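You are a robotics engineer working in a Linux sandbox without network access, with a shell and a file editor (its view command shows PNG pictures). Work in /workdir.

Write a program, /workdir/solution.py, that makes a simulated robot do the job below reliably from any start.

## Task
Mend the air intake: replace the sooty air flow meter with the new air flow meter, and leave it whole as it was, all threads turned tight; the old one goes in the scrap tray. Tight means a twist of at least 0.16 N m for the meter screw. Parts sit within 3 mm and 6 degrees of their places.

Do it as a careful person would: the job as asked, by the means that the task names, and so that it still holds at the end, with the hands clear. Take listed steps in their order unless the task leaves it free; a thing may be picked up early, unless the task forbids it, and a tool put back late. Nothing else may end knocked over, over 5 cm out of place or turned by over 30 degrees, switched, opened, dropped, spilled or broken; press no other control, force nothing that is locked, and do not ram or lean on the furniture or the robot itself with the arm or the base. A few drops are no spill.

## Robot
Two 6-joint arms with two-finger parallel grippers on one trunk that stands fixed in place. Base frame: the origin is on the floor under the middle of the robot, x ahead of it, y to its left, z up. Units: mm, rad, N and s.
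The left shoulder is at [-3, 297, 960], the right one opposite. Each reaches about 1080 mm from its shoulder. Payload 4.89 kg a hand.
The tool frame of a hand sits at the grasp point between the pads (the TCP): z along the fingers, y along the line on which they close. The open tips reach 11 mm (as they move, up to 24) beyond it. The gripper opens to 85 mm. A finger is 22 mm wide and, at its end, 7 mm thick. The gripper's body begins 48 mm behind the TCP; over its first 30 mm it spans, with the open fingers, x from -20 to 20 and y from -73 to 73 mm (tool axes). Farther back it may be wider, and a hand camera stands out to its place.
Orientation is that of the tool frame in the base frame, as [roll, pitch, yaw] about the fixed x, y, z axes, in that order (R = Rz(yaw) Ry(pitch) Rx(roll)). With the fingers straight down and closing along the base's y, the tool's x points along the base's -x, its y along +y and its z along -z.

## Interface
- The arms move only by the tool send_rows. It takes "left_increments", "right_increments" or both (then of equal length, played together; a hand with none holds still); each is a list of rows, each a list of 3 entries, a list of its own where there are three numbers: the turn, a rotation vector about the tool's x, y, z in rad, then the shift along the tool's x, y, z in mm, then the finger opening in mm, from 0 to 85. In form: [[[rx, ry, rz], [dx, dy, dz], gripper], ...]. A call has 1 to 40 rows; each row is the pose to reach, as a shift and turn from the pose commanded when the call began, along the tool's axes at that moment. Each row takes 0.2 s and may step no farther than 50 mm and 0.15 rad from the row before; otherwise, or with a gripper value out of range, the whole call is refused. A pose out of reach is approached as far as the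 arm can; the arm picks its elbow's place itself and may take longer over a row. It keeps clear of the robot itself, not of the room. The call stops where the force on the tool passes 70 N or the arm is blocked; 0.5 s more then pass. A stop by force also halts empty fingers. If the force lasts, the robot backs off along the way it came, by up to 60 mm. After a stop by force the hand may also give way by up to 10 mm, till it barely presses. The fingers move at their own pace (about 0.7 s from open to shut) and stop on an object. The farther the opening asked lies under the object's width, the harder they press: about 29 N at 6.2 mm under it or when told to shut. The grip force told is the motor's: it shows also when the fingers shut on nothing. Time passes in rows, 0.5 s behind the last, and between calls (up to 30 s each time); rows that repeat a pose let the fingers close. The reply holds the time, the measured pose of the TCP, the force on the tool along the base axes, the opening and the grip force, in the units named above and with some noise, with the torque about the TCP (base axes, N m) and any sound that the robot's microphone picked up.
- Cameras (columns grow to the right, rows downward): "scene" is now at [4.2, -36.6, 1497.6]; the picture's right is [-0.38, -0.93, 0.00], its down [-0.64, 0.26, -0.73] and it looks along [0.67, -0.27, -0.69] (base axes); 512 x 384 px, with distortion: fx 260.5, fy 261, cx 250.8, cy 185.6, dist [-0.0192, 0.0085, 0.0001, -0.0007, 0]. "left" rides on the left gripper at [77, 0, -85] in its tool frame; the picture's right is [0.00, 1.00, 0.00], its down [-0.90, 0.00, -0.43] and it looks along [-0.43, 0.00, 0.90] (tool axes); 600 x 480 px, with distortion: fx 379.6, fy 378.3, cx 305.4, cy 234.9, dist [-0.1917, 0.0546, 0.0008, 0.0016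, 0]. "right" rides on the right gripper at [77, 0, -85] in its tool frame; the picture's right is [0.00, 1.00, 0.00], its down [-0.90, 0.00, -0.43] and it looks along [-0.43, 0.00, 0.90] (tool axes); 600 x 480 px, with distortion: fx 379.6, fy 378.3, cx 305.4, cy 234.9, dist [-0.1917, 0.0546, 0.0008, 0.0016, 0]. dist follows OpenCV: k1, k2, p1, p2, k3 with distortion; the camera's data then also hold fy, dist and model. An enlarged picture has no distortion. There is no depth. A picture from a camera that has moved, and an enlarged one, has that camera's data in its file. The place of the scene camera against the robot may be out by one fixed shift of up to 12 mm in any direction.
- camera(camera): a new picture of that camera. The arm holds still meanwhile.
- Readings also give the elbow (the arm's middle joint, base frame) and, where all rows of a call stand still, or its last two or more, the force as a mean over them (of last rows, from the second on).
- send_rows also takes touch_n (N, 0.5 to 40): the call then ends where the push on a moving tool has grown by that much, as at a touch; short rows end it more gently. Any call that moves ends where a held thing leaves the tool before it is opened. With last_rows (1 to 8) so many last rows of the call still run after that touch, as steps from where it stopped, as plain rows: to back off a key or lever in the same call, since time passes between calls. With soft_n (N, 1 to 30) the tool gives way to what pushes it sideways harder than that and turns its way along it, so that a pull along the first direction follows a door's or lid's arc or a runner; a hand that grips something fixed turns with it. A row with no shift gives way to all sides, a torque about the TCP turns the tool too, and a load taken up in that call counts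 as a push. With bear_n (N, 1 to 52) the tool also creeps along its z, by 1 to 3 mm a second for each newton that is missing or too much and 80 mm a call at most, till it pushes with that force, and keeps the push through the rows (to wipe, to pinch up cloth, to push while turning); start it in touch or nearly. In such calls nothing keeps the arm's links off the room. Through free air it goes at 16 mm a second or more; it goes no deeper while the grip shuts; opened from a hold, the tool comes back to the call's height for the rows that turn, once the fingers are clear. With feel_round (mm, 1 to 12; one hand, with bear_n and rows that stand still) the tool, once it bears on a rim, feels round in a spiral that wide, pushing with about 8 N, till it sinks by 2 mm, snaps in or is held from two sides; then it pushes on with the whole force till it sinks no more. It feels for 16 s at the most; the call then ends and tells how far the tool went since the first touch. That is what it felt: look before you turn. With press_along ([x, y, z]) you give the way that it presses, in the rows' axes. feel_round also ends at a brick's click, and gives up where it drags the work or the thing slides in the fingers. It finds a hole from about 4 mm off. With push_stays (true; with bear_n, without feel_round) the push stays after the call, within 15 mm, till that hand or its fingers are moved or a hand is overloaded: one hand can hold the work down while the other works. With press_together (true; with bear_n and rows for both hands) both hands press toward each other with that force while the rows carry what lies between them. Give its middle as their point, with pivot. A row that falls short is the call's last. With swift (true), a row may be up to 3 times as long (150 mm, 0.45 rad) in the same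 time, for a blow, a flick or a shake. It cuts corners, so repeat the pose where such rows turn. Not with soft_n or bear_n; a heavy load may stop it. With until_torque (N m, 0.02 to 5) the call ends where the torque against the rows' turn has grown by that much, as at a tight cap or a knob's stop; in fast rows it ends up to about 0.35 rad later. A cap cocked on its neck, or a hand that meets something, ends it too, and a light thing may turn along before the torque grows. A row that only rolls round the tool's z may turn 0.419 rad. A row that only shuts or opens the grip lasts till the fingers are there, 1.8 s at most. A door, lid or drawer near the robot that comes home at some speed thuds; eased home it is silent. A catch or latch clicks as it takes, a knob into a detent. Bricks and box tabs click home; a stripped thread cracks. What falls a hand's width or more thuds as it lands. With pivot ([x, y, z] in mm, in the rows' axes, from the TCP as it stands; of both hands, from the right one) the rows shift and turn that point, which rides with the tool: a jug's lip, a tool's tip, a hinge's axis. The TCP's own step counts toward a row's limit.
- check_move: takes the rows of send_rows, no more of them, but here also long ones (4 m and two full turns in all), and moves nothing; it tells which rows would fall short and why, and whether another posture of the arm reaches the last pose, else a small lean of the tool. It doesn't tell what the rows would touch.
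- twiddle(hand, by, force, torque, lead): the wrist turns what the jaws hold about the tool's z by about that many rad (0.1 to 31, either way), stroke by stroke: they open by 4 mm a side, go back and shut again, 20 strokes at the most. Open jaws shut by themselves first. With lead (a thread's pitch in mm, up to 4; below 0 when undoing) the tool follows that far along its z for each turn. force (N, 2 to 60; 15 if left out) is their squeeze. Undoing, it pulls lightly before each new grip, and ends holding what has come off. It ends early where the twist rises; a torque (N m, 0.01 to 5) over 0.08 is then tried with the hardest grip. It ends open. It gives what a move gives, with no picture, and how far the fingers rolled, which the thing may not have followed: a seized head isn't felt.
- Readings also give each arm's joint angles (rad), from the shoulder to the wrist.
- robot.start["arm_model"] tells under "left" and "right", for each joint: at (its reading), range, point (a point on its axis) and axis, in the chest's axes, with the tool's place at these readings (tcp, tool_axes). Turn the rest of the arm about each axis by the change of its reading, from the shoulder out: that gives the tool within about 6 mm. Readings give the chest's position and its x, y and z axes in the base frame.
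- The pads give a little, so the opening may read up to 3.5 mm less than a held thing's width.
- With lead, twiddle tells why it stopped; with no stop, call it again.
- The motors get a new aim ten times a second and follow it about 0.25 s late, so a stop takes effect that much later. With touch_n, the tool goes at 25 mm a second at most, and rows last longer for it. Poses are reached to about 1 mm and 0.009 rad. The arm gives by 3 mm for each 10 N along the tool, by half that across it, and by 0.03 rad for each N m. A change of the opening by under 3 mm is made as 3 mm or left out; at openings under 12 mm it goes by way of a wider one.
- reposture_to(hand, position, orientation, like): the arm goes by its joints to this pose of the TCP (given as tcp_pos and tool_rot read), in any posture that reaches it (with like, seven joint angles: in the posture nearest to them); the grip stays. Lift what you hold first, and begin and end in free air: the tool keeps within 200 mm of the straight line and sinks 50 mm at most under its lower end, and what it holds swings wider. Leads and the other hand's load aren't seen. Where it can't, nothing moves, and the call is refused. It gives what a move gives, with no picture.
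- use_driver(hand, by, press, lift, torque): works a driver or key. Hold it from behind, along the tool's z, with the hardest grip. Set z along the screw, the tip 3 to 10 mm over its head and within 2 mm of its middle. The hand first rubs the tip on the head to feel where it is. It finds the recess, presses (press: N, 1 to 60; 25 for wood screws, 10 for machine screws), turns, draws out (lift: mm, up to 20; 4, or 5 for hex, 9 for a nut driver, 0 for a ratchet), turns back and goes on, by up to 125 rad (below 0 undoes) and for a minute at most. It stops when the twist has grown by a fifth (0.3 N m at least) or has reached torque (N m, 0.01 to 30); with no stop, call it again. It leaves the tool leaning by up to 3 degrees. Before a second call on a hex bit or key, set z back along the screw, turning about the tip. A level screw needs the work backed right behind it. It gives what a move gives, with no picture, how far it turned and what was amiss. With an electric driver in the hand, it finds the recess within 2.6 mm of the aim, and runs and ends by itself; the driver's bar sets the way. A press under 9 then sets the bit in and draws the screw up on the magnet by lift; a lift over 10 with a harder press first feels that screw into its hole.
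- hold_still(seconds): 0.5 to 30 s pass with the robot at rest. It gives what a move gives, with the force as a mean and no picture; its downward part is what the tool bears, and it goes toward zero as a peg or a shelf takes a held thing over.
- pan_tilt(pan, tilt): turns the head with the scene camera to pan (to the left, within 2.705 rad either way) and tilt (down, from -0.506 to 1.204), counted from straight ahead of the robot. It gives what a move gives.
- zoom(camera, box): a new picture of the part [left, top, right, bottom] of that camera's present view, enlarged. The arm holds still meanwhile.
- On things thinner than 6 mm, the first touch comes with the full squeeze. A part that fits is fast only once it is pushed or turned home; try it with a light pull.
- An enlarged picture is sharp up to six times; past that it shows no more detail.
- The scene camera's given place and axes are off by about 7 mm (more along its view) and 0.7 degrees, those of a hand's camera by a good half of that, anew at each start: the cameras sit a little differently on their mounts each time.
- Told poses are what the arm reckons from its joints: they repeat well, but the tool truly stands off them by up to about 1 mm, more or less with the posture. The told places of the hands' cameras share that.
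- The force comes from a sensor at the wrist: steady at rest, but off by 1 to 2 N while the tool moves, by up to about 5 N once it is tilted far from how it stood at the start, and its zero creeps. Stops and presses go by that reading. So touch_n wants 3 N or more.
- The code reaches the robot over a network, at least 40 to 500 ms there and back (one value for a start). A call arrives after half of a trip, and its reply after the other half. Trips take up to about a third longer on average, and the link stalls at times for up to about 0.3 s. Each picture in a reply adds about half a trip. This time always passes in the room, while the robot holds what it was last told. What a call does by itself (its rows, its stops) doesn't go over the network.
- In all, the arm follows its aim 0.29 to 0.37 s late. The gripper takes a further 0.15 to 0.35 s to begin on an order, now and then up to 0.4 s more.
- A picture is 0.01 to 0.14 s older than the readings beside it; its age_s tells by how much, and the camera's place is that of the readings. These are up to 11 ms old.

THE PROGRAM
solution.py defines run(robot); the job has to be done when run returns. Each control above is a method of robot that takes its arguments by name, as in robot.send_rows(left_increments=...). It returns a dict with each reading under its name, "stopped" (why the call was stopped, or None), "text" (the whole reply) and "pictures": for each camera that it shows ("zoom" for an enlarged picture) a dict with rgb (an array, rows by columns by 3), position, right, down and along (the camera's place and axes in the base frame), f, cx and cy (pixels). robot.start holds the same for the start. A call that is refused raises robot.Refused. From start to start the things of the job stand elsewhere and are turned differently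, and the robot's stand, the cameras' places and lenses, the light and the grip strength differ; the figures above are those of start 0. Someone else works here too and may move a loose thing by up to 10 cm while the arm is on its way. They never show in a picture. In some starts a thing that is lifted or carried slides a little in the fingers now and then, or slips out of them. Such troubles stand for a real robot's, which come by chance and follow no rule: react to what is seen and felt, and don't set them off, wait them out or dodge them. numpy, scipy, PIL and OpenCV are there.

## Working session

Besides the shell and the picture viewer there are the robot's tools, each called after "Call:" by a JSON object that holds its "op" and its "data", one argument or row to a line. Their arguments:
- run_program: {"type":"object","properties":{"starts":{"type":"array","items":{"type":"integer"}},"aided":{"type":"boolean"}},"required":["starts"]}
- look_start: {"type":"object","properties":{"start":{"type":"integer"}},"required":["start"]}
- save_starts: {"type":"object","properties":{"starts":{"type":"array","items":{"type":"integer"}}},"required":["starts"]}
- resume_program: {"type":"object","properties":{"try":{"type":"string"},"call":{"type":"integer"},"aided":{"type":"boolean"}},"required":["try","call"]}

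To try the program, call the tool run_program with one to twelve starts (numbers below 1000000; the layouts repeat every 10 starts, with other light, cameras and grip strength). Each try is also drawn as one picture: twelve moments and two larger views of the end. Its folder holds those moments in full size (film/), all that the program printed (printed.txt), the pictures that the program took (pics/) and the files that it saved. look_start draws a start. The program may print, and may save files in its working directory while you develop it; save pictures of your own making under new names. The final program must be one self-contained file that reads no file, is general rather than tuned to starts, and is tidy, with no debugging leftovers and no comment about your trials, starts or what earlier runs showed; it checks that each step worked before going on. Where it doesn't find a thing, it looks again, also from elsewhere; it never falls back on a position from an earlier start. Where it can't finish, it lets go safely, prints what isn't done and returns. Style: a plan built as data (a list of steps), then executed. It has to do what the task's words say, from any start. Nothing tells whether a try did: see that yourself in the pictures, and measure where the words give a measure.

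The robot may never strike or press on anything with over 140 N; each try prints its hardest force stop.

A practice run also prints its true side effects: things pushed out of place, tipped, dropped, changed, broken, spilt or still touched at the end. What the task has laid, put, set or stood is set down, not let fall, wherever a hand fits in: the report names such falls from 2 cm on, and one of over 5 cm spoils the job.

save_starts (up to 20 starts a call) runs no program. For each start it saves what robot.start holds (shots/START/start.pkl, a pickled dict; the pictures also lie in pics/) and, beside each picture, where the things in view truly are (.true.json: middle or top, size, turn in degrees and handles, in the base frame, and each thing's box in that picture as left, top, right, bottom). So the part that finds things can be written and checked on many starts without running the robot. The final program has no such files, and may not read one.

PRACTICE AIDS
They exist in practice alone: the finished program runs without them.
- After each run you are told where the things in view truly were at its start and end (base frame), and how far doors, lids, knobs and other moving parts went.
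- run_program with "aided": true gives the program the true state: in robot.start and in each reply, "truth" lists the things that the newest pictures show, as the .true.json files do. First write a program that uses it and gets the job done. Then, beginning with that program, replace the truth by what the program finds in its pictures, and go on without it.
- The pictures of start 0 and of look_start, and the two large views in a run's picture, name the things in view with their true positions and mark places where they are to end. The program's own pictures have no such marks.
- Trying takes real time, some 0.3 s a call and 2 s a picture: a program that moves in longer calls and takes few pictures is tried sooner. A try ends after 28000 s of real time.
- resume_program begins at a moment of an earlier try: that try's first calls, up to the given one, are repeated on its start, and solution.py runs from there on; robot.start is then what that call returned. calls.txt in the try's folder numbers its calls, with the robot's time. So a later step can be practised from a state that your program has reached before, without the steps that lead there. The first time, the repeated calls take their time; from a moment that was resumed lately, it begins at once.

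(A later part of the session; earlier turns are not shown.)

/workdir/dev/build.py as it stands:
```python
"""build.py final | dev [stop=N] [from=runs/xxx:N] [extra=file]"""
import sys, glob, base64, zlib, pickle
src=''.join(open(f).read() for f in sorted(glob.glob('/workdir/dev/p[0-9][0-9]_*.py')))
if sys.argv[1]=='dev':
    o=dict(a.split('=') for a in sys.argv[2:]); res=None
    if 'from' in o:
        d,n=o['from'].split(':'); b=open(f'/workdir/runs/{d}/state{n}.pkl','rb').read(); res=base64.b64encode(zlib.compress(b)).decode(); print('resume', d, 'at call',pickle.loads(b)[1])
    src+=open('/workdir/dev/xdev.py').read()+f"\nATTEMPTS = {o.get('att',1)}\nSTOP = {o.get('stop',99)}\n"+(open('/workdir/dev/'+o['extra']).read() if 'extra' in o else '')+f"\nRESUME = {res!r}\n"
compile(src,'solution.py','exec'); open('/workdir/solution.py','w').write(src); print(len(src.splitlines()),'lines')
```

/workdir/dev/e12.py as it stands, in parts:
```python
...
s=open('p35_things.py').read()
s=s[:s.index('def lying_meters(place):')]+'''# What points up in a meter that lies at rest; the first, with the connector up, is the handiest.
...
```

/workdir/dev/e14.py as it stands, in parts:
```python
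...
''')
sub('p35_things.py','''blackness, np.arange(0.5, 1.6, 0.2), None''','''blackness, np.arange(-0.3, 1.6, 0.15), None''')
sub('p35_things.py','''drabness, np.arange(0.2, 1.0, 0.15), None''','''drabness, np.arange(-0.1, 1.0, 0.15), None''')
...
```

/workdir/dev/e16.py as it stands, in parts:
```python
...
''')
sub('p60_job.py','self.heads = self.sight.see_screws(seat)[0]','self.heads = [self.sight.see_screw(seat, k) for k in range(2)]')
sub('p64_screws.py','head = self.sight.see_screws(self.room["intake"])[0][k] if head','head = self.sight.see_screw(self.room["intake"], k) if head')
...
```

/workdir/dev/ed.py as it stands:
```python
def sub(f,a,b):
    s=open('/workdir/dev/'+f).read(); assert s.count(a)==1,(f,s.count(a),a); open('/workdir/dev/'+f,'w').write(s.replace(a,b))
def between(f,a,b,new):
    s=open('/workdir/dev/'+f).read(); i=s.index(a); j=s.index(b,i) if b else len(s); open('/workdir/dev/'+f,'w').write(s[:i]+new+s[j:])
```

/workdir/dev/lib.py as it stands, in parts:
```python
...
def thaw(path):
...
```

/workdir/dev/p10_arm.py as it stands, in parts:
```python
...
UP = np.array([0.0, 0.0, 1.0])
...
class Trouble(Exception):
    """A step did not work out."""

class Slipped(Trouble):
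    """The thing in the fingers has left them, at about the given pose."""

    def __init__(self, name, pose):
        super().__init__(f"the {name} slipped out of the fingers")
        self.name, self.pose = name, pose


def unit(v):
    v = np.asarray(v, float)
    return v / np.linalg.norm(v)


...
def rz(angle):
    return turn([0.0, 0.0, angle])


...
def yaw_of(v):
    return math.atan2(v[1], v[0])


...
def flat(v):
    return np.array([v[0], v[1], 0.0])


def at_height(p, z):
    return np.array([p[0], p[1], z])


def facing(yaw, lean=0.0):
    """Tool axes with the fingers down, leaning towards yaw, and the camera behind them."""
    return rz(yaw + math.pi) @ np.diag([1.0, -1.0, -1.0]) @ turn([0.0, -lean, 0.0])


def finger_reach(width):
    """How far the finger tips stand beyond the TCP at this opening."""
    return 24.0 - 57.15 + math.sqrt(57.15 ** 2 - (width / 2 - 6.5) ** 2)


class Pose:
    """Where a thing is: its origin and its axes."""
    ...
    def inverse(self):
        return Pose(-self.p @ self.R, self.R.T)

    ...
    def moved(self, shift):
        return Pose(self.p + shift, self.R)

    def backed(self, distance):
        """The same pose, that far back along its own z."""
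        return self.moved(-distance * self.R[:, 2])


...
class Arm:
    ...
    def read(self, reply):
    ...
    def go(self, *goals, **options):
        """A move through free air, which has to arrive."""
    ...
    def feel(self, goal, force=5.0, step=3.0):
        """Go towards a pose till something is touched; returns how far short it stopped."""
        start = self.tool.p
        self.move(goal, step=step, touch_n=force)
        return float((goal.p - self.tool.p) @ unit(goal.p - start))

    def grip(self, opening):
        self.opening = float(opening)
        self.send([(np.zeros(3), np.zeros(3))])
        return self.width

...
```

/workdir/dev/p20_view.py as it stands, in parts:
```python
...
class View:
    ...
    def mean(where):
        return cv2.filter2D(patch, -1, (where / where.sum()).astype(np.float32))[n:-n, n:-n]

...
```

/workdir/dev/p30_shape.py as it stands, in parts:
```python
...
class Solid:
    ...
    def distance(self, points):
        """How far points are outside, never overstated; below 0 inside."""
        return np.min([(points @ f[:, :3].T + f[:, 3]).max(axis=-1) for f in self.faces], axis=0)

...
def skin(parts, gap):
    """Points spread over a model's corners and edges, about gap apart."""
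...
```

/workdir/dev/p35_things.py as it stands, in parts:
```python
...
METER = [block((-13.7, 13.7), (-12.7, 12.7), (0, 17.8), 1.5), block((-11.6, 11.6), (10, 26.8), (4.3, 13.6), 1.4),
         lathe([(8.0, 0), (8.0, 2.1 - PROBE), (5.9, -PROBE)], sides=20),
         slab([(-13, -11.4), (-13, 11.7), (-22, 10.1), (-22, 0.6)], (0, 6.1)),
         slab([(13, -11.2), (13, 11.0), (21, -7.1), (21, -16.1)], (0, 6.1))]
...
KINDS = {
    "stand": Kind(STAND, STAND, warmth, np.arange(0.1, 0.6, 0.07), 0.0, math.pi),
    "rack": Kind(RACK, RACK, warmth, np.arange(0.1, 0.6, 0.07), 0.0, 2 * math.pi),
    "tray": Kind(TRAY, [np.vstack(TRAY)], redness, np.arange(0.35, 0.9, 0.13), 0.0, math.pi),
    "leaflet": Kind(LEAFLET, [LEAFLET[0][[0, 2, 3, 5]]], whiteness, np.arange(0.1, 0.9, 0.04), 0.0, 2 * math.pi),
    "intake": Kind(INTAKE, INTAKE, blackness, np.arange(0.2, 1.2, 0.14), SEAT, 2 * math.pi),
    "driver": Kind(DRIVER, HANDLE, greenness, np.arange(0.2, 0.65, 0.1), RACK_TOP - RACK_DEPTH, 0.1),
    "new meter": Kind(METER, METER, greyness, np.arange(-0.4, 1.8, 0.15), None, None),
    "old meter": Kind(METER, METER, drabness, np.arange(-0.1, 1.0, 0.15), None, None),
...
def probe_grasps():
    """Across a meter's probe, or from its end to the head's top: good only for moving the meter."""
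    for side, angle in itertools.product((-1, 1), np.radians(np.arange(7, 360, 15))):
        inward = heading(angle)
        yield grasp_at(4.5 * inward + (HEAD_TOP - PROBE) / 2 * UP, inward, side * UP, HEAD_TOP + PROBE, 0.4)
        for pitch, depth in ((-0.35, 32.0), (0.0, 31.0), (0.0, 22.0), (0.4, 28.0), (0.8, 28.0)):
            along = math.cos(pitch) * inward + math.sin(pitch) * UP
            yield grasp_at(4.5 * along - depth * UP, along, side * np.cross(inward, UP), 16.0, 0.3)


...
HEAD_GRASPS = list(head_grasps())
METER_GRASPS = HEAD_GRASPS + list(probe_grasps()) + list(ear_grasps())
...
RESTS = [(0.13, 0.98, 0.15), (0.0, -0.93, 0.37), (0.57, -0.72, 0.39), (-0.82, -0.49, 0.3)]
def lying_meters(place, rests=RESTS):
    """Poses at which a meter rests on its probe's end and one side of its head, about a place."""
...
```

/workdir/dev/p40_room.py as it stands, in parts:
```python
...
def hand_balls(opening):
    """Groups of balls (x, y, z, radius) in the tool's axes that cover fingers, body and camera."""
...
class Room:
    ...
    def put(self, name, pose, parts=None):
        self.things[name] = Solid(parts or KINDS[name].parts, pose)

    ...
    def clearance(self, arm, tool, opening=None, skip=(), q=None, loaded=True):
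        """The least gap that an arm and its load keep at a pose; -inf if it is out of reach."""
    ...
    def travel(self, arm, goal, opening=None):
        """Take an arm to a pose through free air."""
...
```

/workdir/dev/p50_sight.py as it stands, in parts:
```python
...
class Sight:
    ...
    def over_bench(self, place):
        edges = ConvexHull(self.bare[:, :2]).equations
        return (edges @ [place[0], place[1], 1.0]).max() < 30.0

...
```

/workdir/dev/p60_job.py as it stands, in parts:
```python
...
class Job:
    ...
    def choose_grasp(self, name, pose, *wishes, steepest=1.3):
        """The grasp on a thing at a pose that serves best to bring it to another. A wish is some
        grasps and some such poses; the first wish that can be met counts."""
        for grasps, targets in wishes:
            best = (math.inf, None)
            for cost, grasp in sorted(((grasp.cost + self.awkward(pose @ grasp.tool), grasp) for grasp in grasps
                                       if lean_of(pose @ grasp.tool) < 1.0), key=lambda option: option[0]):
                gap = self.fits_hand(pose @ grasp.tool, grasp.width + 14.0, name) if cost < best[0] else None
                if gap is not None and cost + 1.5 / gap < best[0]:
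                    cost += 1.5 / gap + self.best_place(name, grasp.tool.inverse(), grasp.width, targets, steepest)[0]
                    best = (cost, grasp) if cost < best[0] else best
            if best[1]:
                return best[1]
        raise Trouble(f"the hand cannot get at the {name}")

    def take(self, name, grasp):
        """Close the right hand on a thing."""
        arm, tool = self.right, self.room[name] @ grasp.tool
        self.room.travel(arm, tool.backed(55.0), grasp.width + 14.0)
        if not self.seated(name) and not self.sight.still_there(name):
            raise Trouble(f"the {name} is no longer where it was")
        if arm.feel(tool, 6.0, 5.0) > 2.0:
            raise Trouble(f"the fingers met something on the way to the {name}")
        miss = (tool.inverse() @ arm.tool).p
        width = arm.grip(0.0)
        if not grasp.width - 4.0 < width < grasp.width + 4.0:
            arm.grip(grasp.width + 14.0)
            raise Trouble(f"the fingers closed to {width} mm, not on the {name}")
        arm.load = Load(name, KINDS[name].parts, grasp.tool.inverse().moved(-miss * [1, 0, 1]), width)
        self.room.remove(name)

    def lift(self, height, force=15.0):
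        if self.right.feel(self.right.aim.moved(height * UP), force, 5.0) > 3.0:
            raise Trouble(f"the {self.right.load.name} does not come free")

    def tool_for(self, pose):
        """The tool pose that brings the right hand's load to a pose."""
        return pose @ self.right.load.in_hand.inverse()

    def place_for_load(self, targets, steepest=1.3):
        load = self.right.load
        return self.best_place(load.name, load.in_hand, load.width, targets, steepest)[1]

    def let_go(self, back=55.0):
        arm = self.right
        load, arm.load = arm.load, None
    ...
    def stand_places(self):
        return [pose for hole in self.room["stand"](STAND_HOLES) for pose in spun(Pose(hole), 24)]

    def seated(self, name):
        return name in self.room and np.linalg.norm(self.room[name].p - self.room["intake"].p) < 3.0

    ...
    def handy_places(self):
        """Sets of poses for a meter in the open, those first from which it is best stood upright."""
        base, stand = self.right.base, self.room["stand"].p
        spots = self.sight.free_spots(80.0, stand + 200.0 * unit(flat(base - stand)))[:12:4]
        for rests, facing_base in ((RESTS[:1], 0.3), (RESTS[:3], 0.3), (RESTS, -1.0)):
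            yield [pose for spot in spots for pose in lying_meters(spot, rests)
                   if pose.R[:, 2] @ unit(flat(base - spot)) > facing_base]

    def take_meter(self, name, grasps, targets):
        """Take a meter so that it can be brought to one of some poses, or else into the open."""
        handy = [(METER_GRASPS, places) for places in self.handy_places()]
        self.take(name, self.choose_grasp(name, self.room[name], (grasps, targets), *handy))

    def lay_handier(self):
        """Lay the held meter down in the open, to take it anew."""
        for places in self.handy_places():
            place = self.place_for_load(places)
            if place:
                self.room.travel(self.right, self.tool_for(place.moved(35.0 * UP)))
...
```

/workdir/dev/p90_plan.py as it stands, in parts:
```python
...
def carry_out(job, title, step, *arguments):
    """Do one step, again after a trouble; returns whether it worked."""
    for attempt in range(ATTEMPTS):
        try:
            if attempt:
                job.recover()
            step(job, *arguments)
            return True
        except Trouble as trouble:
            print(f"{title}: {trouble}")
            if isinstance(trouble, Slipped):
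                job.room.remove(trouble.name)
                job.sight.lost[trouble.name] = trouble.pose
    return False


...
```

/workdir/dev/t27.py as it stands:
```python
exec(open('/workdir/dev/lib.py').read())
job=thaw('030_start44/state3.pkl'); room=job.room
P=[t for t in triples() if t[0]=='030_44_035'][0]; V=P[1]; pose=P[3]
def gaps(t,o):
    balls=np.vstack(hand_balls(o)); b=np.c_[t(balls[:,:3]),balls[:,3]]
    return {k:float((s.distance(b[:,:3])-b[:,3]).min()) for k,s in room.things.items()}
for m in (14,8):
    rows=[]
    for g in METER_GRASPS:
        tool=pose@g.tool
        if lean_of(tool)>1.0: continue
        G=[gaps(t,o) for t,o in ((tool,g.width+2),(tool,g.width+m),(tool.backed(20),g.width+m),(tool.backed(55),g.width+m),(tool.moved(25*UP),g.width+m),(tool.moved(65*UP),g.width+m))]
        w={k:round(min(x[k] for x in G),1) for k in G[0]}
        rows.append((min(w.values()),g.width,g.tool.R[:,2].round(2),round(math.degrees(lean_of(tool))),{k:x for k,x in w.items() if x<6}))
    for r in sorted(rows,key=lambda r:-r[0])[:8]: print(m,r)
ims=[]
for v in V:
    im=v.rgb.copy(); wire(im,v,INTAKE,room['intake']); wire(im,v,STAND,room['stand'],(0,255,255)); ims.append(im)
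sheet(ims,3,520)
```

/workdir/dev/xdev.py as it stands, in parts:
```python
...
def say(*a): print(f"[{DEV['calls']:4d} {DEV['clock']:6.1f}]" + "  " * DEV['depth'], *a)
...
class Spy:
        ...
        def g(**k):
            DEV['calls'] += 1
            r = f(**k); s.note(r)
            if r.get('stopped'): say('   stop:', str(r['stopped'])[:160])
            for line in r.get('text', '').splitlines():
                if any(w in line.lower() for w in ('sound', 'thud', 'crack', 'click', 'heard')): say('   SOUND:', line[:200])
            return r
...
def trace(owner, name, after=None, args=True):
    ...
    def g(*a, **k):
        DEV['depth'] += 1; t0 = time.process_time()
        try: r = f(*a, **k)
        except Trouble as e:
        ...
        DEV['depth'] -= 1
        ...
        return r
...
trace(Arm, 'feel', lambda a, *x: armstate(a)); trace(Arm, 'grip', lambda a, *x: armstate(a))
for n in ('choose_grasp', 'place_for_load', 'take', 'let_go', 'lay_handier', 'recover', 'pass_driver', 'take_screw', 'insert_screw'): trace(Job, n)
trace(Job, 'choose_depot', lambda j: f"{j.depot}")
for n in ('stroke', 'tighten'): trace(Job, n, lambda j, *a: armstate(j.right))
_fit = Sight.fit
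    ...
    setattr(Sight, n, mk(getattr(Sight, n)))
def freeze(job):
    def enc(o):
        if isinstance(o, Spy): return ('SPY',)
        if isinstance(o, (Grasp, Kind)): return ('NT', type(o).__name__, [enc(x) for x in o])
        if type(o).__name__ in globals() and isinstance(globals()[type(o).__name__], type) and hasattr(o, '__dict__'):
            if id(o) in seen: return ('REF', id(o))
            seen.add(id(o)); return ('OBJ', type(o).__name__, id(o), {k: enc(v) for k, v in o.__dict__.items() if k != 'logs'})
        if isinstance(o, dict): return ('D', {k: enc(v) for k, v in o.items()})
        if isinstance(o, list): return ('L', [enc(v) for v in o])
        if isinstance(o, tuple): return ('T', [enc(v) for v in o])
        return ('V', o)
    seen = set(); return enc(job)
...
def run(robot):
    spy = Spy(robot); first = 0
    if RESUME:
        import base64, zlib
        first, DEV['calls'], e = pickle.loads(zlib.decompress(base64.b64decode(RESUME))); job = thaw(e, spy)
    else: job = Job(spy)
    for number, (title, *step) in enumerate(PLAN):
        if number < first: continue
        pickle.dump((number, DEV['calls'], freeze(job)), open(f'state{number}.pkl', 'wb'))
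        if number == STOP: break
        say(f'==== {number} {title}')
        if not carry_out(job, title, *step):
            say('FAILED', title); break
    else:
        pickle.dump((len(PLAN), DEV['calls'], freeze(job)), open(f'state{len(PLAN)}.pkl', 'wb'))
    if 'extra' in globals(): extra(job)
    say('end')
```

View /workdir/pics/m.png

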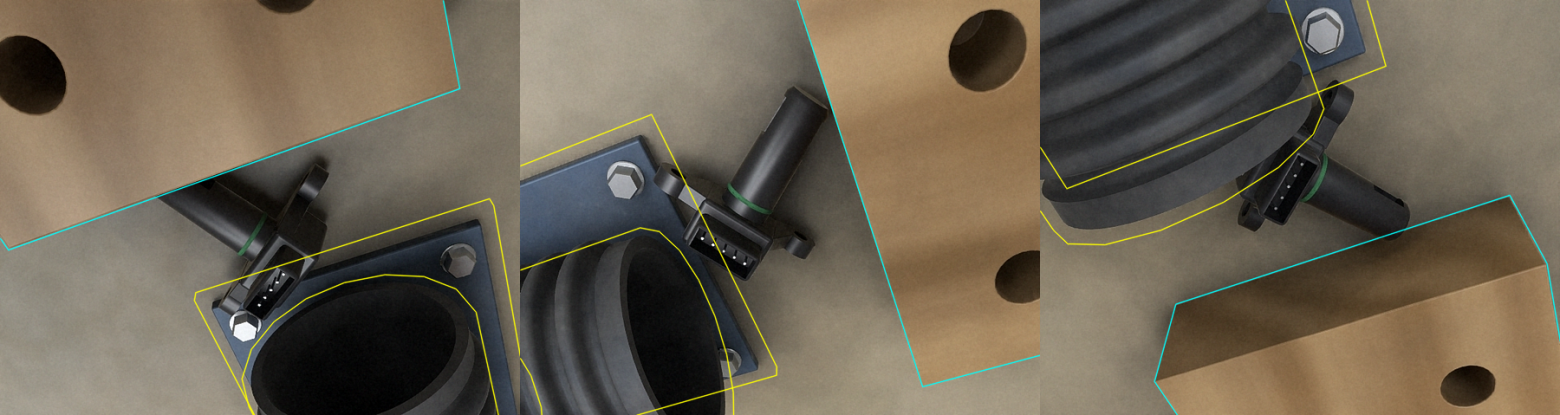

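```bash
cd /workdir/dev; cat > e18.py <<'EOF'
from ed import *
sub('p35_things.py','((-0.35, 32.0), (0.0, 31.0), (0.0, 22.0), (0.4, 28.0), (0.8, 28.0))','((-0.35, 32.0), (0.0, 31.0), (0.0, 23.0), (0.0, 15.5), (0.4, 28.0), (0.8, 28.0))')
sub('p60_job.py','''            if best[1]:
                return best[1]
        raise Trouble(f"the hand cannot get at the {name}")
''','''            if best[1]:
                return best[1]
        raise Cramped(f"the hand cannot get at the {name}")

    def nudge(self, name):
        """Push a lying thing along the bench with shut fingers, to where it has more room."""
        arm, room, thing = self.right, self.room, self.room.things[name]
        points = thing.pose(skin(KINDS[name].seen, 7.0))
        middle, finger = at_height(points.mean(axis=0), self.sight.level + 5.0), np.vstack(hand_balls(0.0)[:2])[:, :3]

        def gap(shift):
            return room.gap(np.c_[points + shift, np.zeros(len(points))], (name, "bench"))

        ways = [way for way in map(heading, np.radians(np.arange(0, 360, 15)))
                if min(gap(s * way) for s in (8, 20, 32, 45)) > min(gap(0.0), 0.0) - 1.5
                and self.sight.over_bench(middle + 130.0 * way)]
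        ways.sort(key=lambda way: -min(gap(45.0 * way), 40.0) - 15.0 * way @ unit(flat(arm.base - middle)))
        for way, lean, swing in itertools.product(ways, (0.0, 0.35, 0.7), np.radians([0, 30, -30, 60, -60, 90, -90])):
            axes = facing(yaw_of(middle - arm.base) + swing, lean)
            start = Pose(middle + 11.0 * math.sin(lean) * UP, axes).backed(finger_reach(0.0))
            while min(thing.distance(start(finger) + z * UP).min() for z in (0.0, 10.0, 20.0)) < 4.0:
                start = start.moved(-2.0 * way)
            path = [start.moved(s * way + z * UP) for s in (0.0, 25.0, 50.0) for z in (0.0, 30.0, 70.0)]
            if all(room.clearance(arm, tool, 0.0, (name,)) > 2.0 for tool in path):
                room.travel(arm, path[2], 0.0)
                if arm.feel(start, 6.0, 5.0) < 2.0:
                    arm.feel(path[-3], 8.0, 4.0)
                    room.put(name, thing.pose.moved(flat(arm.tool.p - start.p)))
                    arm.go(arm.aim.moved(-3.0 * way))
                arm.go(arm.aim.moved(70.0 * UP), step=15.0)
                arm.grip(50.0)
                return
        raise Trouble(f"the hand can neither take nor push the {name}")
''')
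sub('p10_arm.py','''class Slipped(Trouble):''','''class Cramped(Trouble):
    """The fingers cannot get round a thing."""


class Slipped(Trouble):''')
sub('p60_job.py','''        self.take(name, self.choose_grasp(name, self.room[name], (grasps, targets), *handy))
''','''        try:
            self.take(name, self.choose_grasp(name, self.room[name], (grasps, targets), *handy))
        except Cramped:
            if not self.seated(name):
                self.nudge(name)
            raise
''')
sub('xdev.py',"'choose_grasp', 'place_for_load', ","'nudge', ")
sub('xdev.py',"for n in ('stroke', 'tighten')","for n in ('choose_grasp', 'place_for_load'): trace(Job, n, args=False)\nfor n in ('stroke', 'tighten')")
EOF
python3 e18.py; python3 t27.py | head -3; cat > t28.py <<'EOF'
exec(open('/workdir/dev/lib.py').read())
import sys
rng=np.random.default_rng(int(sys.argv[1])); cnt=collections.Counter()
pts=skin(METER,5.0); t0=time.time()
class Got(Exception): pass
def trav(arm,goal,opening=None): raise Got(goal)
for k in range(int(sys.argv[2])):
    run=['030_start40','030_start44','030_start42','030_start47'][k%4]
    job=thaw(run+'/state3.pkl'); room=job.room; room.travel=trav
    room.put('stand',Pose(room['stand'].p+[*rng.uniform(-20,20,2),0], rz(room['stand'].yaw+rng.uniform(-.3,.3))))
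    ri=rng.choice(4,p=[.7,.1,.1,.1])
    while True:
        spot=room['stand'].p+[*rng.uniform(-130,130,2),0]
        pose=Pose(spot,rz(rng.uniform(0,6.3)))@lying_meters(np.zeros(3),[RESTS[ri]])[0]
        d={n:s.distance(pose(pts)).min() for n,s in room.things.items() if n!='bench'}
        if min(d.values())>0 and d['stand']<20: break
    job.room.put('new meter',pose)
    try: g=job.choose_grasp('new meter',pose,(HEAD_GRASPS,job.stand_places()),*[(METER_GRASPS,p) for p in job.handy_places()]); res=str(int(g.width))
    except Cramped:
        try: job.nudge('new meter')
        except Got as e: res='nudge'
        except Trouble: res='none'; print(run,ri,room['stand'].inverse()@pose,{n:round(float(x)) for n,x in d.items() if x<50})
    cnt[res]+=1
print(sorted(cnt.items()), time.time()-t0)
EOF
python3 t28.py 1 300
```

```text
14 (1.4, 16.0, array([ 0.12, -0.99,  0.  ]), 16, {'bench': 1.4, 'stand': 1.7})
14 (1.4, 16.0, array([ 0.12, -0.99,  0.  ]), 16, {'bench': 1.4, 'stand': 1.7})
14 (-3.6, 16.0, array([ 0.37, -0.93,  0.  ]), 30, {'bench': -3.6})
030_start47 0 P([ -36.386 -100.943   14.126] y-88.7 t81.4) {'stand': 0, 'intake': 2}
030_start42 1 P([-93.195   6.715  22.922] y118.4 t68.3) {'stand': 12, 'intake': 0}
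030_start47 2 P([-65.778 -30.818  23.834] y1.4 t67.0) {'stand': 3, 'intake': 0}
[('16', 87), ('28', 157), ('6', 29), ('62', 3), ('none', 3), ('nudge', 21)] 223.5633189678192
```

```bash
cd /workdir/dev; python3 build.py dev stop=4 att=4
```

```text
2252 lines
```

Call:
{"op": "run_program", "data": {
  "starts": [44,54,48],
  "aided": true
}}

```text
start 44: the program ran to its end; ended at 178 s after 79 calls; force stops 0; side effects: none; picture: runs/031_start44/film.png
truly, at the start (base frame, mm): new air flow meter middle [706.0, -135.0, 757.0], turned 83.0 degrees; meter screw middle [834.0, -212.0, 837.0], turned -45.0 degrees; sooty air flow meter middle [851.0, -230.0, 822.0], turned -45.0 degrees; scrap tray top [953.0, -499.0, 744.0], turned -49.0 degrees; meter stand middle [661.0, -74.0, 765.0], turned -45.0 degrees
truly, at the end (base frame, mm): new air flow meter middle [683.0, -52.0, 777.0], turned 120.0 degrees; sooty air flow meter middle [851.0, -230.0, 822.0], turned -45.0 degrees; meter stand middle [661.0, -74.0, 765.0], turned -45.0 degrees; leaflet middle [947.0, 54.0, 873.0], turned -46.0 degrees
1. ] m=[-0.08  0.13  0.02] w=27.9 q5=0.24 
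[  56  115.5] take [new meter, G(w28.0 z[ 0. -1. -0.] y[1. 0. 0.])] -> None  
[  57  119.0] feel [P([ 706.71 -166.66  839.86] y174.8 t169.5), 15.00, 5.00] -> 0.17 r p=[ 707.3 -167.3  839.7] f=[ 1.2  0.4 -0.4] m=[-0.06  0.15 -0.01] w=27.9 q5=0.24 
[  57  119.0] place_for_load  -> None  
[  57  119.0]   place_for_load  -> P([547.5   -4.32 754.65] y23.6 t81.4)  
[  59  126.9]        stop: stopped in row 17 (right hand): the force on the tool changed by as much as was asked; the commanded pose now lies on the row's line, as far along as the tool g
[  59  126.9]   feel [P([551.53 -20.11 766.7 ] y112.4 t168.5), 5.00, 2.50] -> 8.39 r p=[551.9 -20.  775.1] f=[1.2 0.9 1.1] m=[-0.08  0.12 -0.03] w=27.9 q5=1.69 
[  60  128.3]     grip [41.90] -> 41.90 r p=[551.8 -20.  775. ] f=[0.9 0.5 0.7] m=[-0.05  0.14 -0.02] w=41.9 q5=1.69 
[  61  130.2]   let_go [] -> None  
[  61  130.2] lay_handier [] -> None  
[  65  138.1] find_near [new meter] -> P([547.25  -4.55 755.12] y23.2 t81.0)  
[  65  138.1]      shares [0.8]
[  65  138.1] choose_grasp  -> G(w28.0 z[ 0.   -0.71 -0.71] y[1. 0. 0.])  
[  67  145.6]   still_there [new meter] -> True  
[  67  145.6]        shares [0.9]
[  68  149.2]   feel [P([557.16 -32.97 772.35] y118.1 t143.6), 6.00, 5.00] -> -0.01 r p=[556.8 -33.1 772.3] f=[-0.7 -1.1  2.1] m=[-0.04 -0.13 -0.09] w=41.9 q5=1.33 
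[  69  150.6]   grip [0.00] -> 27.90 r p=[556.8 -33.1 772.4] f=[-0.7 -1.2  2.2] m=[-0.04 -0.13 -0.08] w=27.9 q5=1.33 
[  69  150.6] take [new meter, G(w28.0 z[ 0.   -0.71 -0.71] y[1. 0. 0.])] -> None  
[  70  154.2] feel [P([557.01 -33.03 837.35] y118.0 t143.7), 15.00, 5.00] -> -0.35 r p=[557.  -33.3 837.7] f=[-0.9 -1.1  1.5] m=[-0.01 -0.13 -0.11] w=27.9 q5=1.33 
[  70  154.2] place_for_load  -> P([686.63 -48.96 790.52] y120.0 t0.0)  
[  72  158.9] still_stands [stand] -> True  
[  73  165.4]      stop: stopped in row 28 (right hand): the force on the tool changed by as much as was asked; the commanded pose now lies on the row's line, as far along as the tool g
[  73  165.4] feel [P([675.9  -55.15 814.9 ] y-150.0 t135.0), 5.00, 2.50] -> 8.61 r p=[676.2 -55.  823.5] f=[4.6 1.1 4. ] m=[-0.17  0.63  0.14] w=27.9 q5=-0.17 
[  74  166.9]   grip [41.90] -> 41.90 r p=[676.1 -55.  823.5] f=[3.8 1.2 3.1] m=[-0.22  0.68  0.1 ] w=41.9 q5=-0.17 
[  75  168.8] let_go [] -> None  
[  79  178.1] find_near [new meter] -> P([686.68 -49.13 790.52] y119.7 t0.0)  
[  79  178.1]      shares [0.85, 0.65]
[  79  178.1] end

start 54: the program ran to its end; ended at 168 s after 79 calls; force stops 0; side effects: none; picture: runs/031_start54/film.png
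truly, at the start (base frame, mm): new air flow meter middle [706.0, -135.0, 757.0], turned 83.0 degrees; meter screw middle [858.0, -258.0, 837.0], turned -45.0 degrees; sooty air flow meter middle [851.0, -230.0, 822.0], turned -45.0 degrees; scrap tray top [953.0, -499.0, 744.0], turned -49.0 degrees; meter stand middle [661.0, -74.0, 765.0], turned -45.0 degrees
truly, at the end (base frame, mm): new air flow meter middle [683.0, -53.0, 777.0], turned 120.0 degrees; sooty air flow meter middle [851.0, -230.0, 822.0], turned -45.0 degrees; scrap tray top [953.0, -499.0, 744.0], turned -49.0 degrees; meter stand middle [661.0, -74.0, 765.0], turned -45.0 degrees; leaflet middle [947.0, 54.0, 873.0], turned -46.0 degrees
4] m=[0.09 0.14 0.06] w=27.9 q5=0.32 
[  56  107.4] take [new meter, G(w28.0 z[ 0. -1. -0.] y[1. 0. 0.])] -> None  
[  57  110.8] feel [P([ 705.93 -165.47  839.17] y170.4 t169.8), 15.00, 5.00] -> 0.47 r p=[ 705.9 -165.7  838.7] f=[-0.2 -0.3 -0.8] m=[ 0.05 -0.06  0.02] w=27.9 q5=0.32 
[  57  110.8] place_for_load  -> None  
[  57  110.8]   place_for_load  -> P([507.31 -54.51 753.99] y23.6 t81.4)  
[  59  118.4]        stop: stopped in row 17 (right hand): the force on the tool changed by as much as was asked; the commanded pose now lies on the row's line, as far along as the tool g
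[  59  118.4]   feel [P([511.39 -70.51 766.3 ] y112.4 t168.5), 5.00, 2.50] -> 8.41 r p=[511.8 -70.5 774.7] f=[1.3 0.3 1.3] m=[-0.03  0.16 -0.01] w=27.9 q5=1.65 
[  60  119.7]     grip [41.90] -> 42.00 r p=[511.8 -70.5 774.7] f=[0.8 0.  0.3] m=[-0.01  0.11  0.01] w=42.0 q5=1.65 
[  61  121.4]   let_go [] -> None  
[  61  121.4] lay_handier [] -> None  
[  65  128.9] find_near [new meter] -> P([507.69 -54.38 754.15] y22.6 t81.6)  
[  65  128.9]      shares [0.73]
[  65  128.9] choose_grasp  -> G(w28.0 z[ 0.   -0.71 -0.71] y[1. 0. 0.])  cpu 1.0
[  67  136.5]   still_there [new meter] -> True  
[  67  136.5]        shares [0.89]
[  68  139.8]   feel [P([517.56 -83.03 771.03] y117.4 t142.9), 6.00, 5.00] -> -0.59 r p=[517.6 -82.6 770.6] f=[ 0.1 -2.  -0.5] m=[ 0.26 -0.02 -0.03] w=42.0 q5=1.23 
[  69  141.9]   grip [0.00] -> 27.90 r p=[517.6 -82.8 770.7] f=[ 0.1 -1.8 -0.6] m=[ 0.24 -0.01 -0.02] w=27.9 q5=1.23 
[  69  141.9] take [new meter, G(w28.0 z[ 0.   -0.71 -0.71] y[1. 0. 0.])] -> None  
[  70  145.3] feel [P([517.58 -82.89 835.86] y117.3 t143.0), 15.00, 5.00] -> -0.04 r p=[517.3 -82.8 835.9] f=[ 0.6 -1.9 -1.8] m=[0.32 0.07 0.01] w=27.9 q5=1.23 
[  70  145.3] place_for_load  -> P([686.45 -49.17 789.86] y120.0 t0.0)  
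[  72  149.8] still_stands [stand] -> True  
[  73  156.1]      stop: stopped in row 28 (right hand): the force on the tool changed by as much as was asked; the commanded pose now lies on the row's line, as far along as the tool g
[  73  156.1] feel [P([676.07 -55.17 813.82] y-150.0 t135.0), 5.00, 2.50] -> 8.48 r p=[676.1 -55.6 822.3] f=[ 2.2 -0.3  1.6] m=[0.01 0.26 0.2 ] w=27.9 q5=-0.17 
[  74  157.4]   grip [41.90] -> 42.00 r p=[676.1 -55.6 822.3] f=[ 1.8 -0.8  0.8] m=[0.06 0.24 0.19] w=42.0 q5=-0.17 
[  75  159.1] let_go [] -> None  
[  79  167.9] find_near [new meter] -> P([686.62 -50.03 789.86] y120.0 t0.0)  
[  79  167.9]      shares [0.8, 0.83]
[  79  167.9] end

start 48: the program ran to its end; ended at 103 s after 49 calls; force stops 0; side effects: none; picture: runs/031_start48/film.png
truly, at the start (base frame, mm): new air flow meter middle [627.0, 10.0, 776.0], turned 152.0 degrees; meter screw middle [799.0, -248.0, 837.0], turned -45.0 degrees; meter screw middle [822.0, -294.0, 837.0], turned -45.0 degrees; sooty air flow meter middle [816.0, -265.0, 822.0], turned -45.0 degrees; scrap tray top [1005.0, -469.0, 744.0], turned -43.0 degrees; meter stand middle [655.0, -33.0, 765.0], turned -50.0 degrees
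truly, at the end (base frame, mm): new air flow meter middle [624.0, -59.0, 777.0], turned 120.0 degrees; meter screw middle [799.0, -248.0, 837.0], turned -45.0 degrees; sooty air flow meter middle [816.0, -265.0, 822.0], turned -45.0 degrees; scrap tray top [1005.0, -469.0, 744.0], turned -43.0 degrees; meter stand middle [655.0, -33.0, 765.0], turned -50.0 degrees
 -32.6  740.44] y0.0 t0.0), 'stand': P([654.74 -32.6  740.44] y130.2 t0.0), 'intake': P([ 806.39 -265.52  835.44] y-45.0 t0.0), 'leaflet': P([1059.47 -133.33  740.44] y-45.0 t0.0), 'tray': P([1007.82 -467.77  740.44] y135.0 t0.0), 'driver': P([1010.16 -247.54  745.44] y-5.7 t0.0), 'rack': P([1007.93 -242.62  740.44] y-39.3 t0.0)} cpu 3.2
[  18   31.4] ==== 2 find the old meter in the intake
[  22   41.7]   see_screw [P([ 806.39 -265.52  835.44] y-45.0 t0.0), 0, 20.00] -> [ 798.9  -247.26  845.7 ]  
[  26   49.0]   see_screw [P([ 806.39 -265.52  835.44] y-45.0 t0.0), 1, 20.00] -> [ 822.06 -293.33  845.97]  
[  27   49.0] find_seat [] -> [[ 798.9  -247.26  845.7 ], [ 822.06 -293.33  845.97]]  
[  27   49.0] ==== 3 stand the new meter in the meter stand
[  35   62.7]   find_loose [new meter] -> P([627.5   15.08 789.27] y152.4 t5.7)  cpu 3.3
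[  35   62.7]        shares [0.74, 0.19, 0.14, 0.09, 0.32, 0.12]
[  35   62.7] find_near [new meter] -> P([627.5   15.08 789.27] y152.4 t5.7)  cpu 3.3
[  35   62.7]      shares [0.74, 0.19, 0.14, 0.09, 0.32, 0.12]
[  35   62.7] choose_grasp  -> G(w28.0 z[ 0. -0. -1.] y[1. 0. 0.])  cpu 3.7
[  37   73.7]   still_there [new meter] -> True  
[  37   73.7]        shares [0.95]
[  38   77.0]   feel [P([625.73  17.64 820.62] y-117.9 t174.3), 6.00, 5.00] -> -0.32 r p=[626.1  17.8 820.3] f=[0.1 0.4 0.1] m=[-0.07  0.01  0.  ] w=42.5 q5=-0.58 
[  39   79.0]   grip [0.00] -> 28.10 r p=[626.1  17.7 820.4] f=[0.1 0.2 0.4] m=[-0.03  0.01  0.01] w=28.1 q5=-0.58 
[  39   79.0] take [new meter, G(w28.0 z[ 0. -0. -1.] y[1. 0. 0.])] -> None  
[  40   82.5] feel [P([625.89  17.68 885.5 ] y-117.9 t174.2), 15.00, 5.00] -> 0.40 r p=[625.6  17.4 885.1] f=[ 0.4  0.2 -0.8] m=[-0.05  0.04 -0.01] w=28.1 q5=-0.58 
[  40   82.5] place_for_load  -> P([627.24 -55.83 790.44] y120.0 t0.0)  
[  42   84.6] still_stands [stand] -> True  
[  43   90.9]      stop: stopped in row 27 (right hand): the force on the tool changed by as much as was asked; the commanded pose now lies on the row's line, as far along as the tool g
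[  43   90.9] feel [P([627.53 -55.67 813.62] y-150.0 t180.0), 5.00, 2.50] -> 8.38 r p=[627.9 -56.1 822. ] f=[0.4 0.5 0.4] m=[-0.06  0.04  0.01] w=28.1 q5=-0.15 
[  44   92.3]   grip [42.10] -> 42.20 r p=[627.9 -56.1 822. ] f=[0.1 0.1 0.5] m=[-0.02  0.02  0.01] w=42.2 q5=-0.15 
[  45   94.0] let_go [] -> None  
[  49  102.8] find_near [new meter] -> P([627.77 -56.07 790.44] y119.7 t0.0)  
[  49  102.8]      shares [0.88, 0.78]
[  49  102.8] end
```

```bash
cd /workdir/dev; python3 - <<'EOF'
from ed import *
sub('p90_plan.py','''        except Trouble as trouble:''','''        except Exception as trouble:''')
sub('xdev.py',"def freeze(job):",'''_print = print
def print(*a):
    e = sys.exc_info()[1]
    if e is not None and not isinstance(e, Trouble) and not getattr(e, 'shown', 0): e.shown = 1; _print(traceback.format_exc())
    _print(*a)
def freeze(job):''')
sub('xdev.py',"    say('end')","    say('end'); _print('.' * 1700)")
EOF
python3 build.py dev att=4
```

```text
2257 lines
```

Call:
{"op": "run_program", "data": {
  "starts": [50,52,53,57,58,59],
  "aided": true
}}

```text
start 50: the program ran to its end; ended at 167 s after 84 calls; force stops 0; side effects: meter driver is still touched; picture: runs/032_start50/film.png
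truly, at the start (base frame, mm): new air flow meter middle [630.0, -182.0, 777.0], turned 97.0 degrees; meter screw middle [799.0, -247.0, 837.0], turned -45.0 degrees; meter screw middle [822.0, -293.0, 837.0], turned -45.0 degrees; sooty air flow meter middle [816.0, -265.0, 822.0], turned -45.0 degrees; scrap tray top [926.0, -513.0, 744.0], turned -47.0 degrees; meter stand middle [615.0, -119.0, 765.0], turned -34.0 degrees; leaflet middle [929.0, -25.0, 873.0], turned -29.0 degrees
truly, at the end (base frame, mm): new air flow meter middle [592.0, -151.0, 777.0], turned 121.0 degrees; meter screw middle [799.0, -247.0, 837.0], turned -45.0 degrees; sooty air flow meter middle [816.0, -265.0, 822.0], turned -45.0 degrees; green screwdriver middle [426.0, 31.0, 868.0], turned 57.0 degrees; meter stand middle [615.0, -118.0, 765.0], turned -34.0 degrees
94.  57. 996.]
[  72  151.0]      shares []
undo the first screw: the right arm does not reach [394.  57. 996.]
[  73  153.1] recover [] -> None  
[  76  156.2] find_near RAISED the right arm does not reach [394.  57. 996.]
[  76  156.2]      shares []
undo the first screw: the right arm does not reach [394.  57. 996.]
[  77  158.3] recover [] -> None  
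[  80  161.4] find_near RAISED the right arm does not reach [394.  57. 996.]
[  80  161.4]      shares []
undo the first screw: the right arm does not reach [394.  57. 996.]
[  81  163.5] recover [] -> None  
[  84  166.6] find_near RAISED the right arm does not reach [394.  57. 996.]
[  84  166.6]      shares []
undo the first screw: the right arm does not reach [394.  57. 996.]
[  84  166.6] FAILED undo the first screw
[  84  166.6] end
....................................................................................................................................................................................................................................................................................................................................................................................................................................................................................................................................................................................................................................................................................................................................................................................................................................................................................................................................................................................................................................................................................................................................................................................................................................................................................................................................................................................................................................................................................................................................................................................................................................................................................................................................................................

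start 52: the program ran to its end; ended at 238 s after 116 calls; force stops 0; side effects: meter driver is still touched; picture: runs/032_start52/film.png
truly, at the start (base frame, mm): new air flow meter middle [893.0, 50.0, 755.0], turned -134.0 degrees; meter screw middle [870.0, -177.0, 837.0], turned -45.0 degrees; meter screw middle [893.0, -223.0, 837.0], turned -45.0 degrees; sooty air flow meter middle [887.0, -195.0, 822.0], turned -45.0 degrees; scrap tray top [966.0, -405.0, 744.0], turned -33.0 degrees; meter stand middle [772.0, 24.0, 765.0], turned -38.0 degrees
truly, at the end (base frame, mm): new air flow meter middle [755.0, -1.0, 777.0], turned -60.0 degrees; sooty air flow meter middle [887.0, -195.0, 822.0], turned -45.0 degrees; scrap tray top [966.0, -405.0, 744.0], turned -33.0 degrees; green screwdriver middle [653.0, 204.0, 867.0], turned -15.0 degrees; meter stand middle [773.0, 25.0, 765.0], turned -38.0 degrees
23. 233. 998.]
[ 104  222.4]      shares []
undo the first screw: the right arm does not reach [623. 233. 998.]
[ 105  224.5] recover [] -> None  
[ 108  227.5] find_near RAISED the right arm does not reach [623. 233. 998.]
[ 108  227.5]      shares []
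undo the first screw: the right arm does not reach [623. 233. 998.]
[ 109  229.6] recover [] -> None  
[ 112  232.6] find_near RAISED the right arm does not reach [623. 233. 998.]
[ 112  232.6]      shares []
undo the first screw: the right arm does not reach [623. 233. 998.]
[ 113  234.7] recover [] -> None  
[ 116  237.7] find_near RAISED the right arm does not reach [623. 233. 998.]
[ 116  237.7]      shares []
undo the first screw: the right arm does not reach [623. 233. 998.]
[ 116  237.7] FAILED undo the first screw
[ 116  237.7] end
....................................................................................................................................................................................................................................................................................................................................................................................................................................................................................................................................................................................................................................................................................................................................................................................................................................................................................................................................................................................................................................................................................................................................................................................................................................................................................................................................................................................................................................................................................................................................................................................................................................................................................................................................................................

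start 53: the program ran to its end; ended at 952 s after 367 calls; force stops 0; side effects: none; picture: runs/032_start53/film.png
truly, at the start (base frame, mm): new air flow meter middle [646.0, -178.0, 757.0], turned -123.0 degrees; meter screw middle [858.0, -258.0, 837.0], turned -45.0 degrees; sooty air flow meter middle [851.0, -230.0, 822.0], turned -45.0 degrees; scrap tray top [923.0, -430.0, 744.0], turned -59.0 degrees; meter stand middle [653.0, -57.0, 765.0], turned -34.0 degrees
truly, at the end (base frame, mm): new air flow meter middle [851.0, -230.0, 822.0], turned -45.0 degrees; meter screw middle [858.0, -258.0, 838.0], turned -127.0 degrees; sooty air flow meter middle [924.0, -428.0, 758.0], turned 29.0 degrees; scrap tray top [923.0, -430.0, 744.0], turned -59.0 degrees
  922.0] place_for_load  -> P([1040.07 -310.55  745.78] y15.4 t0.0)  
[ 357  927.2] still_stands [rack] -> True  
[ 358  933.9]      stop: stopped in row 30 (right hand): the force on the tool changed by as much as was asked; the commanded pose now lies on the row's line, as far along as the tool g
[ 358  933.9] feel [P([1037.02 -311.39  845.39] y-164.6 t160.0), 5.00, 2.50] -> 8.40 r p=[1037.1 -311.6  853.8] f=[-0.7  0.   0.1] m=[ 0.01 -0.14 -0.03] w=26.9 q5=-0.31 
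[ 359  935.3]   grip [40.90] -> 40.80 r p=[1037.1 -311.6  853.8] f=[-0.9  0.3 -0.6] m=[-0.01 -0.13 -0.03] w=40.8 q5=-0.31 
[ 360  937.0] let_go [] -> None  
[ 364  943.7] find_near [driver] -> P([1040.3  -309.64  746.14] y16.7 t0.3)  
[ 364  943.7]      shares [0.76]
[ 364  943.7] ==== 16 take the hands clear
[ 367  952.0] end
....................................................................................................................................................................................................................................................................................................................................................................................................................................................................................................................................................................................................................................................................................................................................................................................................................................................................................................................................................................................................................................................................................................................................................................................................................................................................................................................................................................................................................................................................................................................................................................................................................................................................................................................................................................

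start 57: the program ran to its end; ended at 166 s after 87 calls; force stops 0; side effects: meter driver is still touched; picture: runs/032_start57/film.png
truly, at the start (base frame, mm): new air flow meter middle [667.0, -105.0, 757.0], turned -103.0 degrees; sooty air flow meter middle [887.0, -195.0, 822.0], turned -45.0 degrees; scrap tray top [973.0, -417.0, 744.0], turned -37.0 degrees; meter stand middle [726.0, -33.0, 765.0], turned -72.0 degrees
truly, at the end (base frame, mm): new air flow meter middle [688.0, -46.0, 777.0], turned 121.0 degrees; sooty air flow meter middle [887.0, -195.0, 822.0], turned -45.0 degrees; scrap tray top [973.0, -417.0, 744.0], turned -37.0 degrees; green screwdriver middle [557.0, 137.0, 868.0], turned 34.0 degrees; meter stand middle [726.0, -33.0, 765.0], turned -72.0 degrees
25. 165. 996.]
[  78  154.1]      shares []
undo the first screw: the right arm does not reach [525. 165. 996.]
[  79  156.2] recover [] -> None  
[  81  158.2] find_near RAISED the right arm does not reach [525. 165. 996.]
[  81  158.2]      shares []
undo the first screw: the right arm does not reach [525. 165. 996.]
[  82  160.2] recover [] -> None  
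[  84  162.2] find_near RAISED the right arm does not reach [525. 165. 996.]
[  84  162.2]      shares []
undo the first screw: the right arm does not reach [525. 165. 996.]
[  85  164.3] recover [] -> None  
[  87  166.3] find_near RAISED the right arm does not reach [525. 165. 996.]
[  87  166.3]      shares []
undo the first screw: the right arm does not reach [525. 165. 996.]
[  87  166.3] FAILED undo the first screw
[  87  166.3] end
....................................................................................................................................................................................................................................................................................................................................................................................................................................................................................................................................................................................................................................................................................................................................................................................................................................................................................................................................................................................................................................................................................................................................................................................................................................................................................................................................................................................................................................................................................................................................................................................................................................................................................................................................................................

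start 58: the program ran to its end; ended at 311 s after 114 calls; force stops 0; side effects: meter driver is still touched; picture: runs/032_start58/film.png
truly, at the start (base frame, mm): new air flow meter middle [627.0, 10.0, 776.0], turned 152.0 degrees; meter screw middle [799.0, -248.0, 837.0], turned -45.0 degrees; sooty air flow meter middle [816.0, -265.0, 822.0], turned -45.0 degrees; scrap tray top [1005.0, -469.0, 744.0], turned -43.0 degrees; meter stand middle [655.0, -33.0, 765.0], turned -50.0 degrees
truly, at the end (base frame, mm): new air flow meter middle [624.0, -59.0, 777.0], turned 120.0 degrees; meter screw middle [799.0, -248.0, 842.0], turned -162.0 degrees; sooty air flow meter middle [816.0, -265.0, 822.0], turned -45.0 degrees; scrap tray top [1005.0, -469.0, 744.0], turned -43.0 degrees; green screwdriver middle [583.0, 60.0, 844.0], turned -68.0 degrees; meter stand middle [655.0, -33.0, 765.0], turned -50.0 degrees
9.82 -247.7   984.35] y-45.2 t179.9), 22.00, 3.00] -> 3.36 r p=[ 798.5 -247.4  981. ] f=[ 0.6  0.1 -0.9] m=[-0.01  0.09  0.  ] w=30.4 q5=-2.30 
undo the first screw: the driver came off the screw
[ 106  296.7] recover [] -> None  
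[ 108  301.0] inspect_driver RAISED the driver is not to be seen in the fingers
undo the first screw: the driver is not to be seen in the fingers
[ 109  304.0] recover [] -> None  
[ 111  305.4] inspect_driver RAISED the driver is not to be seen in the fingers
undo the first screw: the driver is not to be seen in the fingers
[ 112  308.5] recover [] -> None  
[ 114  309.8] inspect_driver RAISED the driver is not to be seen in the fingers
undo the first screw: the driver is not to be seen in the fingers
[ 114  309.8] FAILED undo the first screw
[ 114  309.8] end
....................................................................................................................................................................................................................................................................................................................................................................................................................................................................................................................................................................................................................................................................................................................................................................................................................................................................................................................................................................................................................................................................................................................................................................................................................................................................................................................................................................................................................................................................................................................................................................................................................................................................................................................................................................

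start 59: the program ran to its end; ended at 827 s after 324 calls; force stops 0; side effects: none; picture: runs/032_start59/film.png
truly, at the start (base frame, mm): new air flow meter middle [609.0, -209.0, 757.0], turned -41.0 degrees; meter screw middle [799.0, -248.0, 837.0], turned -45.0 degrees; meter screw middle [822.0, -294.0, 837.0], turned -45.0 degrees; sooty air flow meter middle [816.0, -265.0, 822.0], turned -45.0 degrees; scrap tray top [906.0, -483.0, 744.0], turned -63.0 degrees; meter stand middle [626.0, -110.0, 765.0], turned -45.0 degrees
truly, at the end (base frame, mm): new air flow meter middle [816.0, -265.0, 822.0], turned -45.0 degrees; meter screw middle [799.0, -248.0, 838.0], turned -143.0 degrees; meter screw middle [822.0, -294.0, 838.0], turned -171.0 degrees; sooty air flow meter middle [905.0, -484.0, 758.0], turned 30.0 degrees; scrap tray top [906.0, -483.0, 744.0], turned -63.0 degrees

[ 312  798.0] place_for_load  -> P([1053.56 -338.41  745.24] y-6.7 t0.0)  
[ 315  805.6] still_stands [rack] -> True  
[ 316  812.2]      stop: stopped in row 30 (right hand): the force on the tool changed by as much as was asked; the commanded pose now lies on the row's line, as far along as the tool g
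[ 316  812.2] feel [P([1048.92 -337.87  844.98] y173.3 t155.0), 5.00, 2.50] -> 8.32 r p=[1049.  -337.7  853.3] f=[0.6 0.9 0.7] m=[-0.14 -0.03 -0.1 ] w=27.2 q5=0.07 
[ 317  813.5]   grip [41.20] -> 40.80 r p=[1049.  -337.8  853.2] f=[-0.1  0.6  0.4] m=[-0.1  -0.02 -0.07] w=40.8 q5=0.07 
[ 318  815.2] let_go [] -> None  
[ 322  820.0] find_near [driver] -> P([1053.03 -338.68  745.04] y-6.4 t0.5)  
[ 322  820.0]      shares [0.87]
[ 322  820.0] ==== 16 take the hands clear
[ 324  826.9] end
....................................................................................................................................................................................................................................................................................................................................................................................................................................................................................................................................................................................................................................................................................................................................................................................................................................................................................................................................................................................................................................................................................................................................................................................................................................................................................................................................................................................................................................................................................................................................................................................................................................................................................................................................................................
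```

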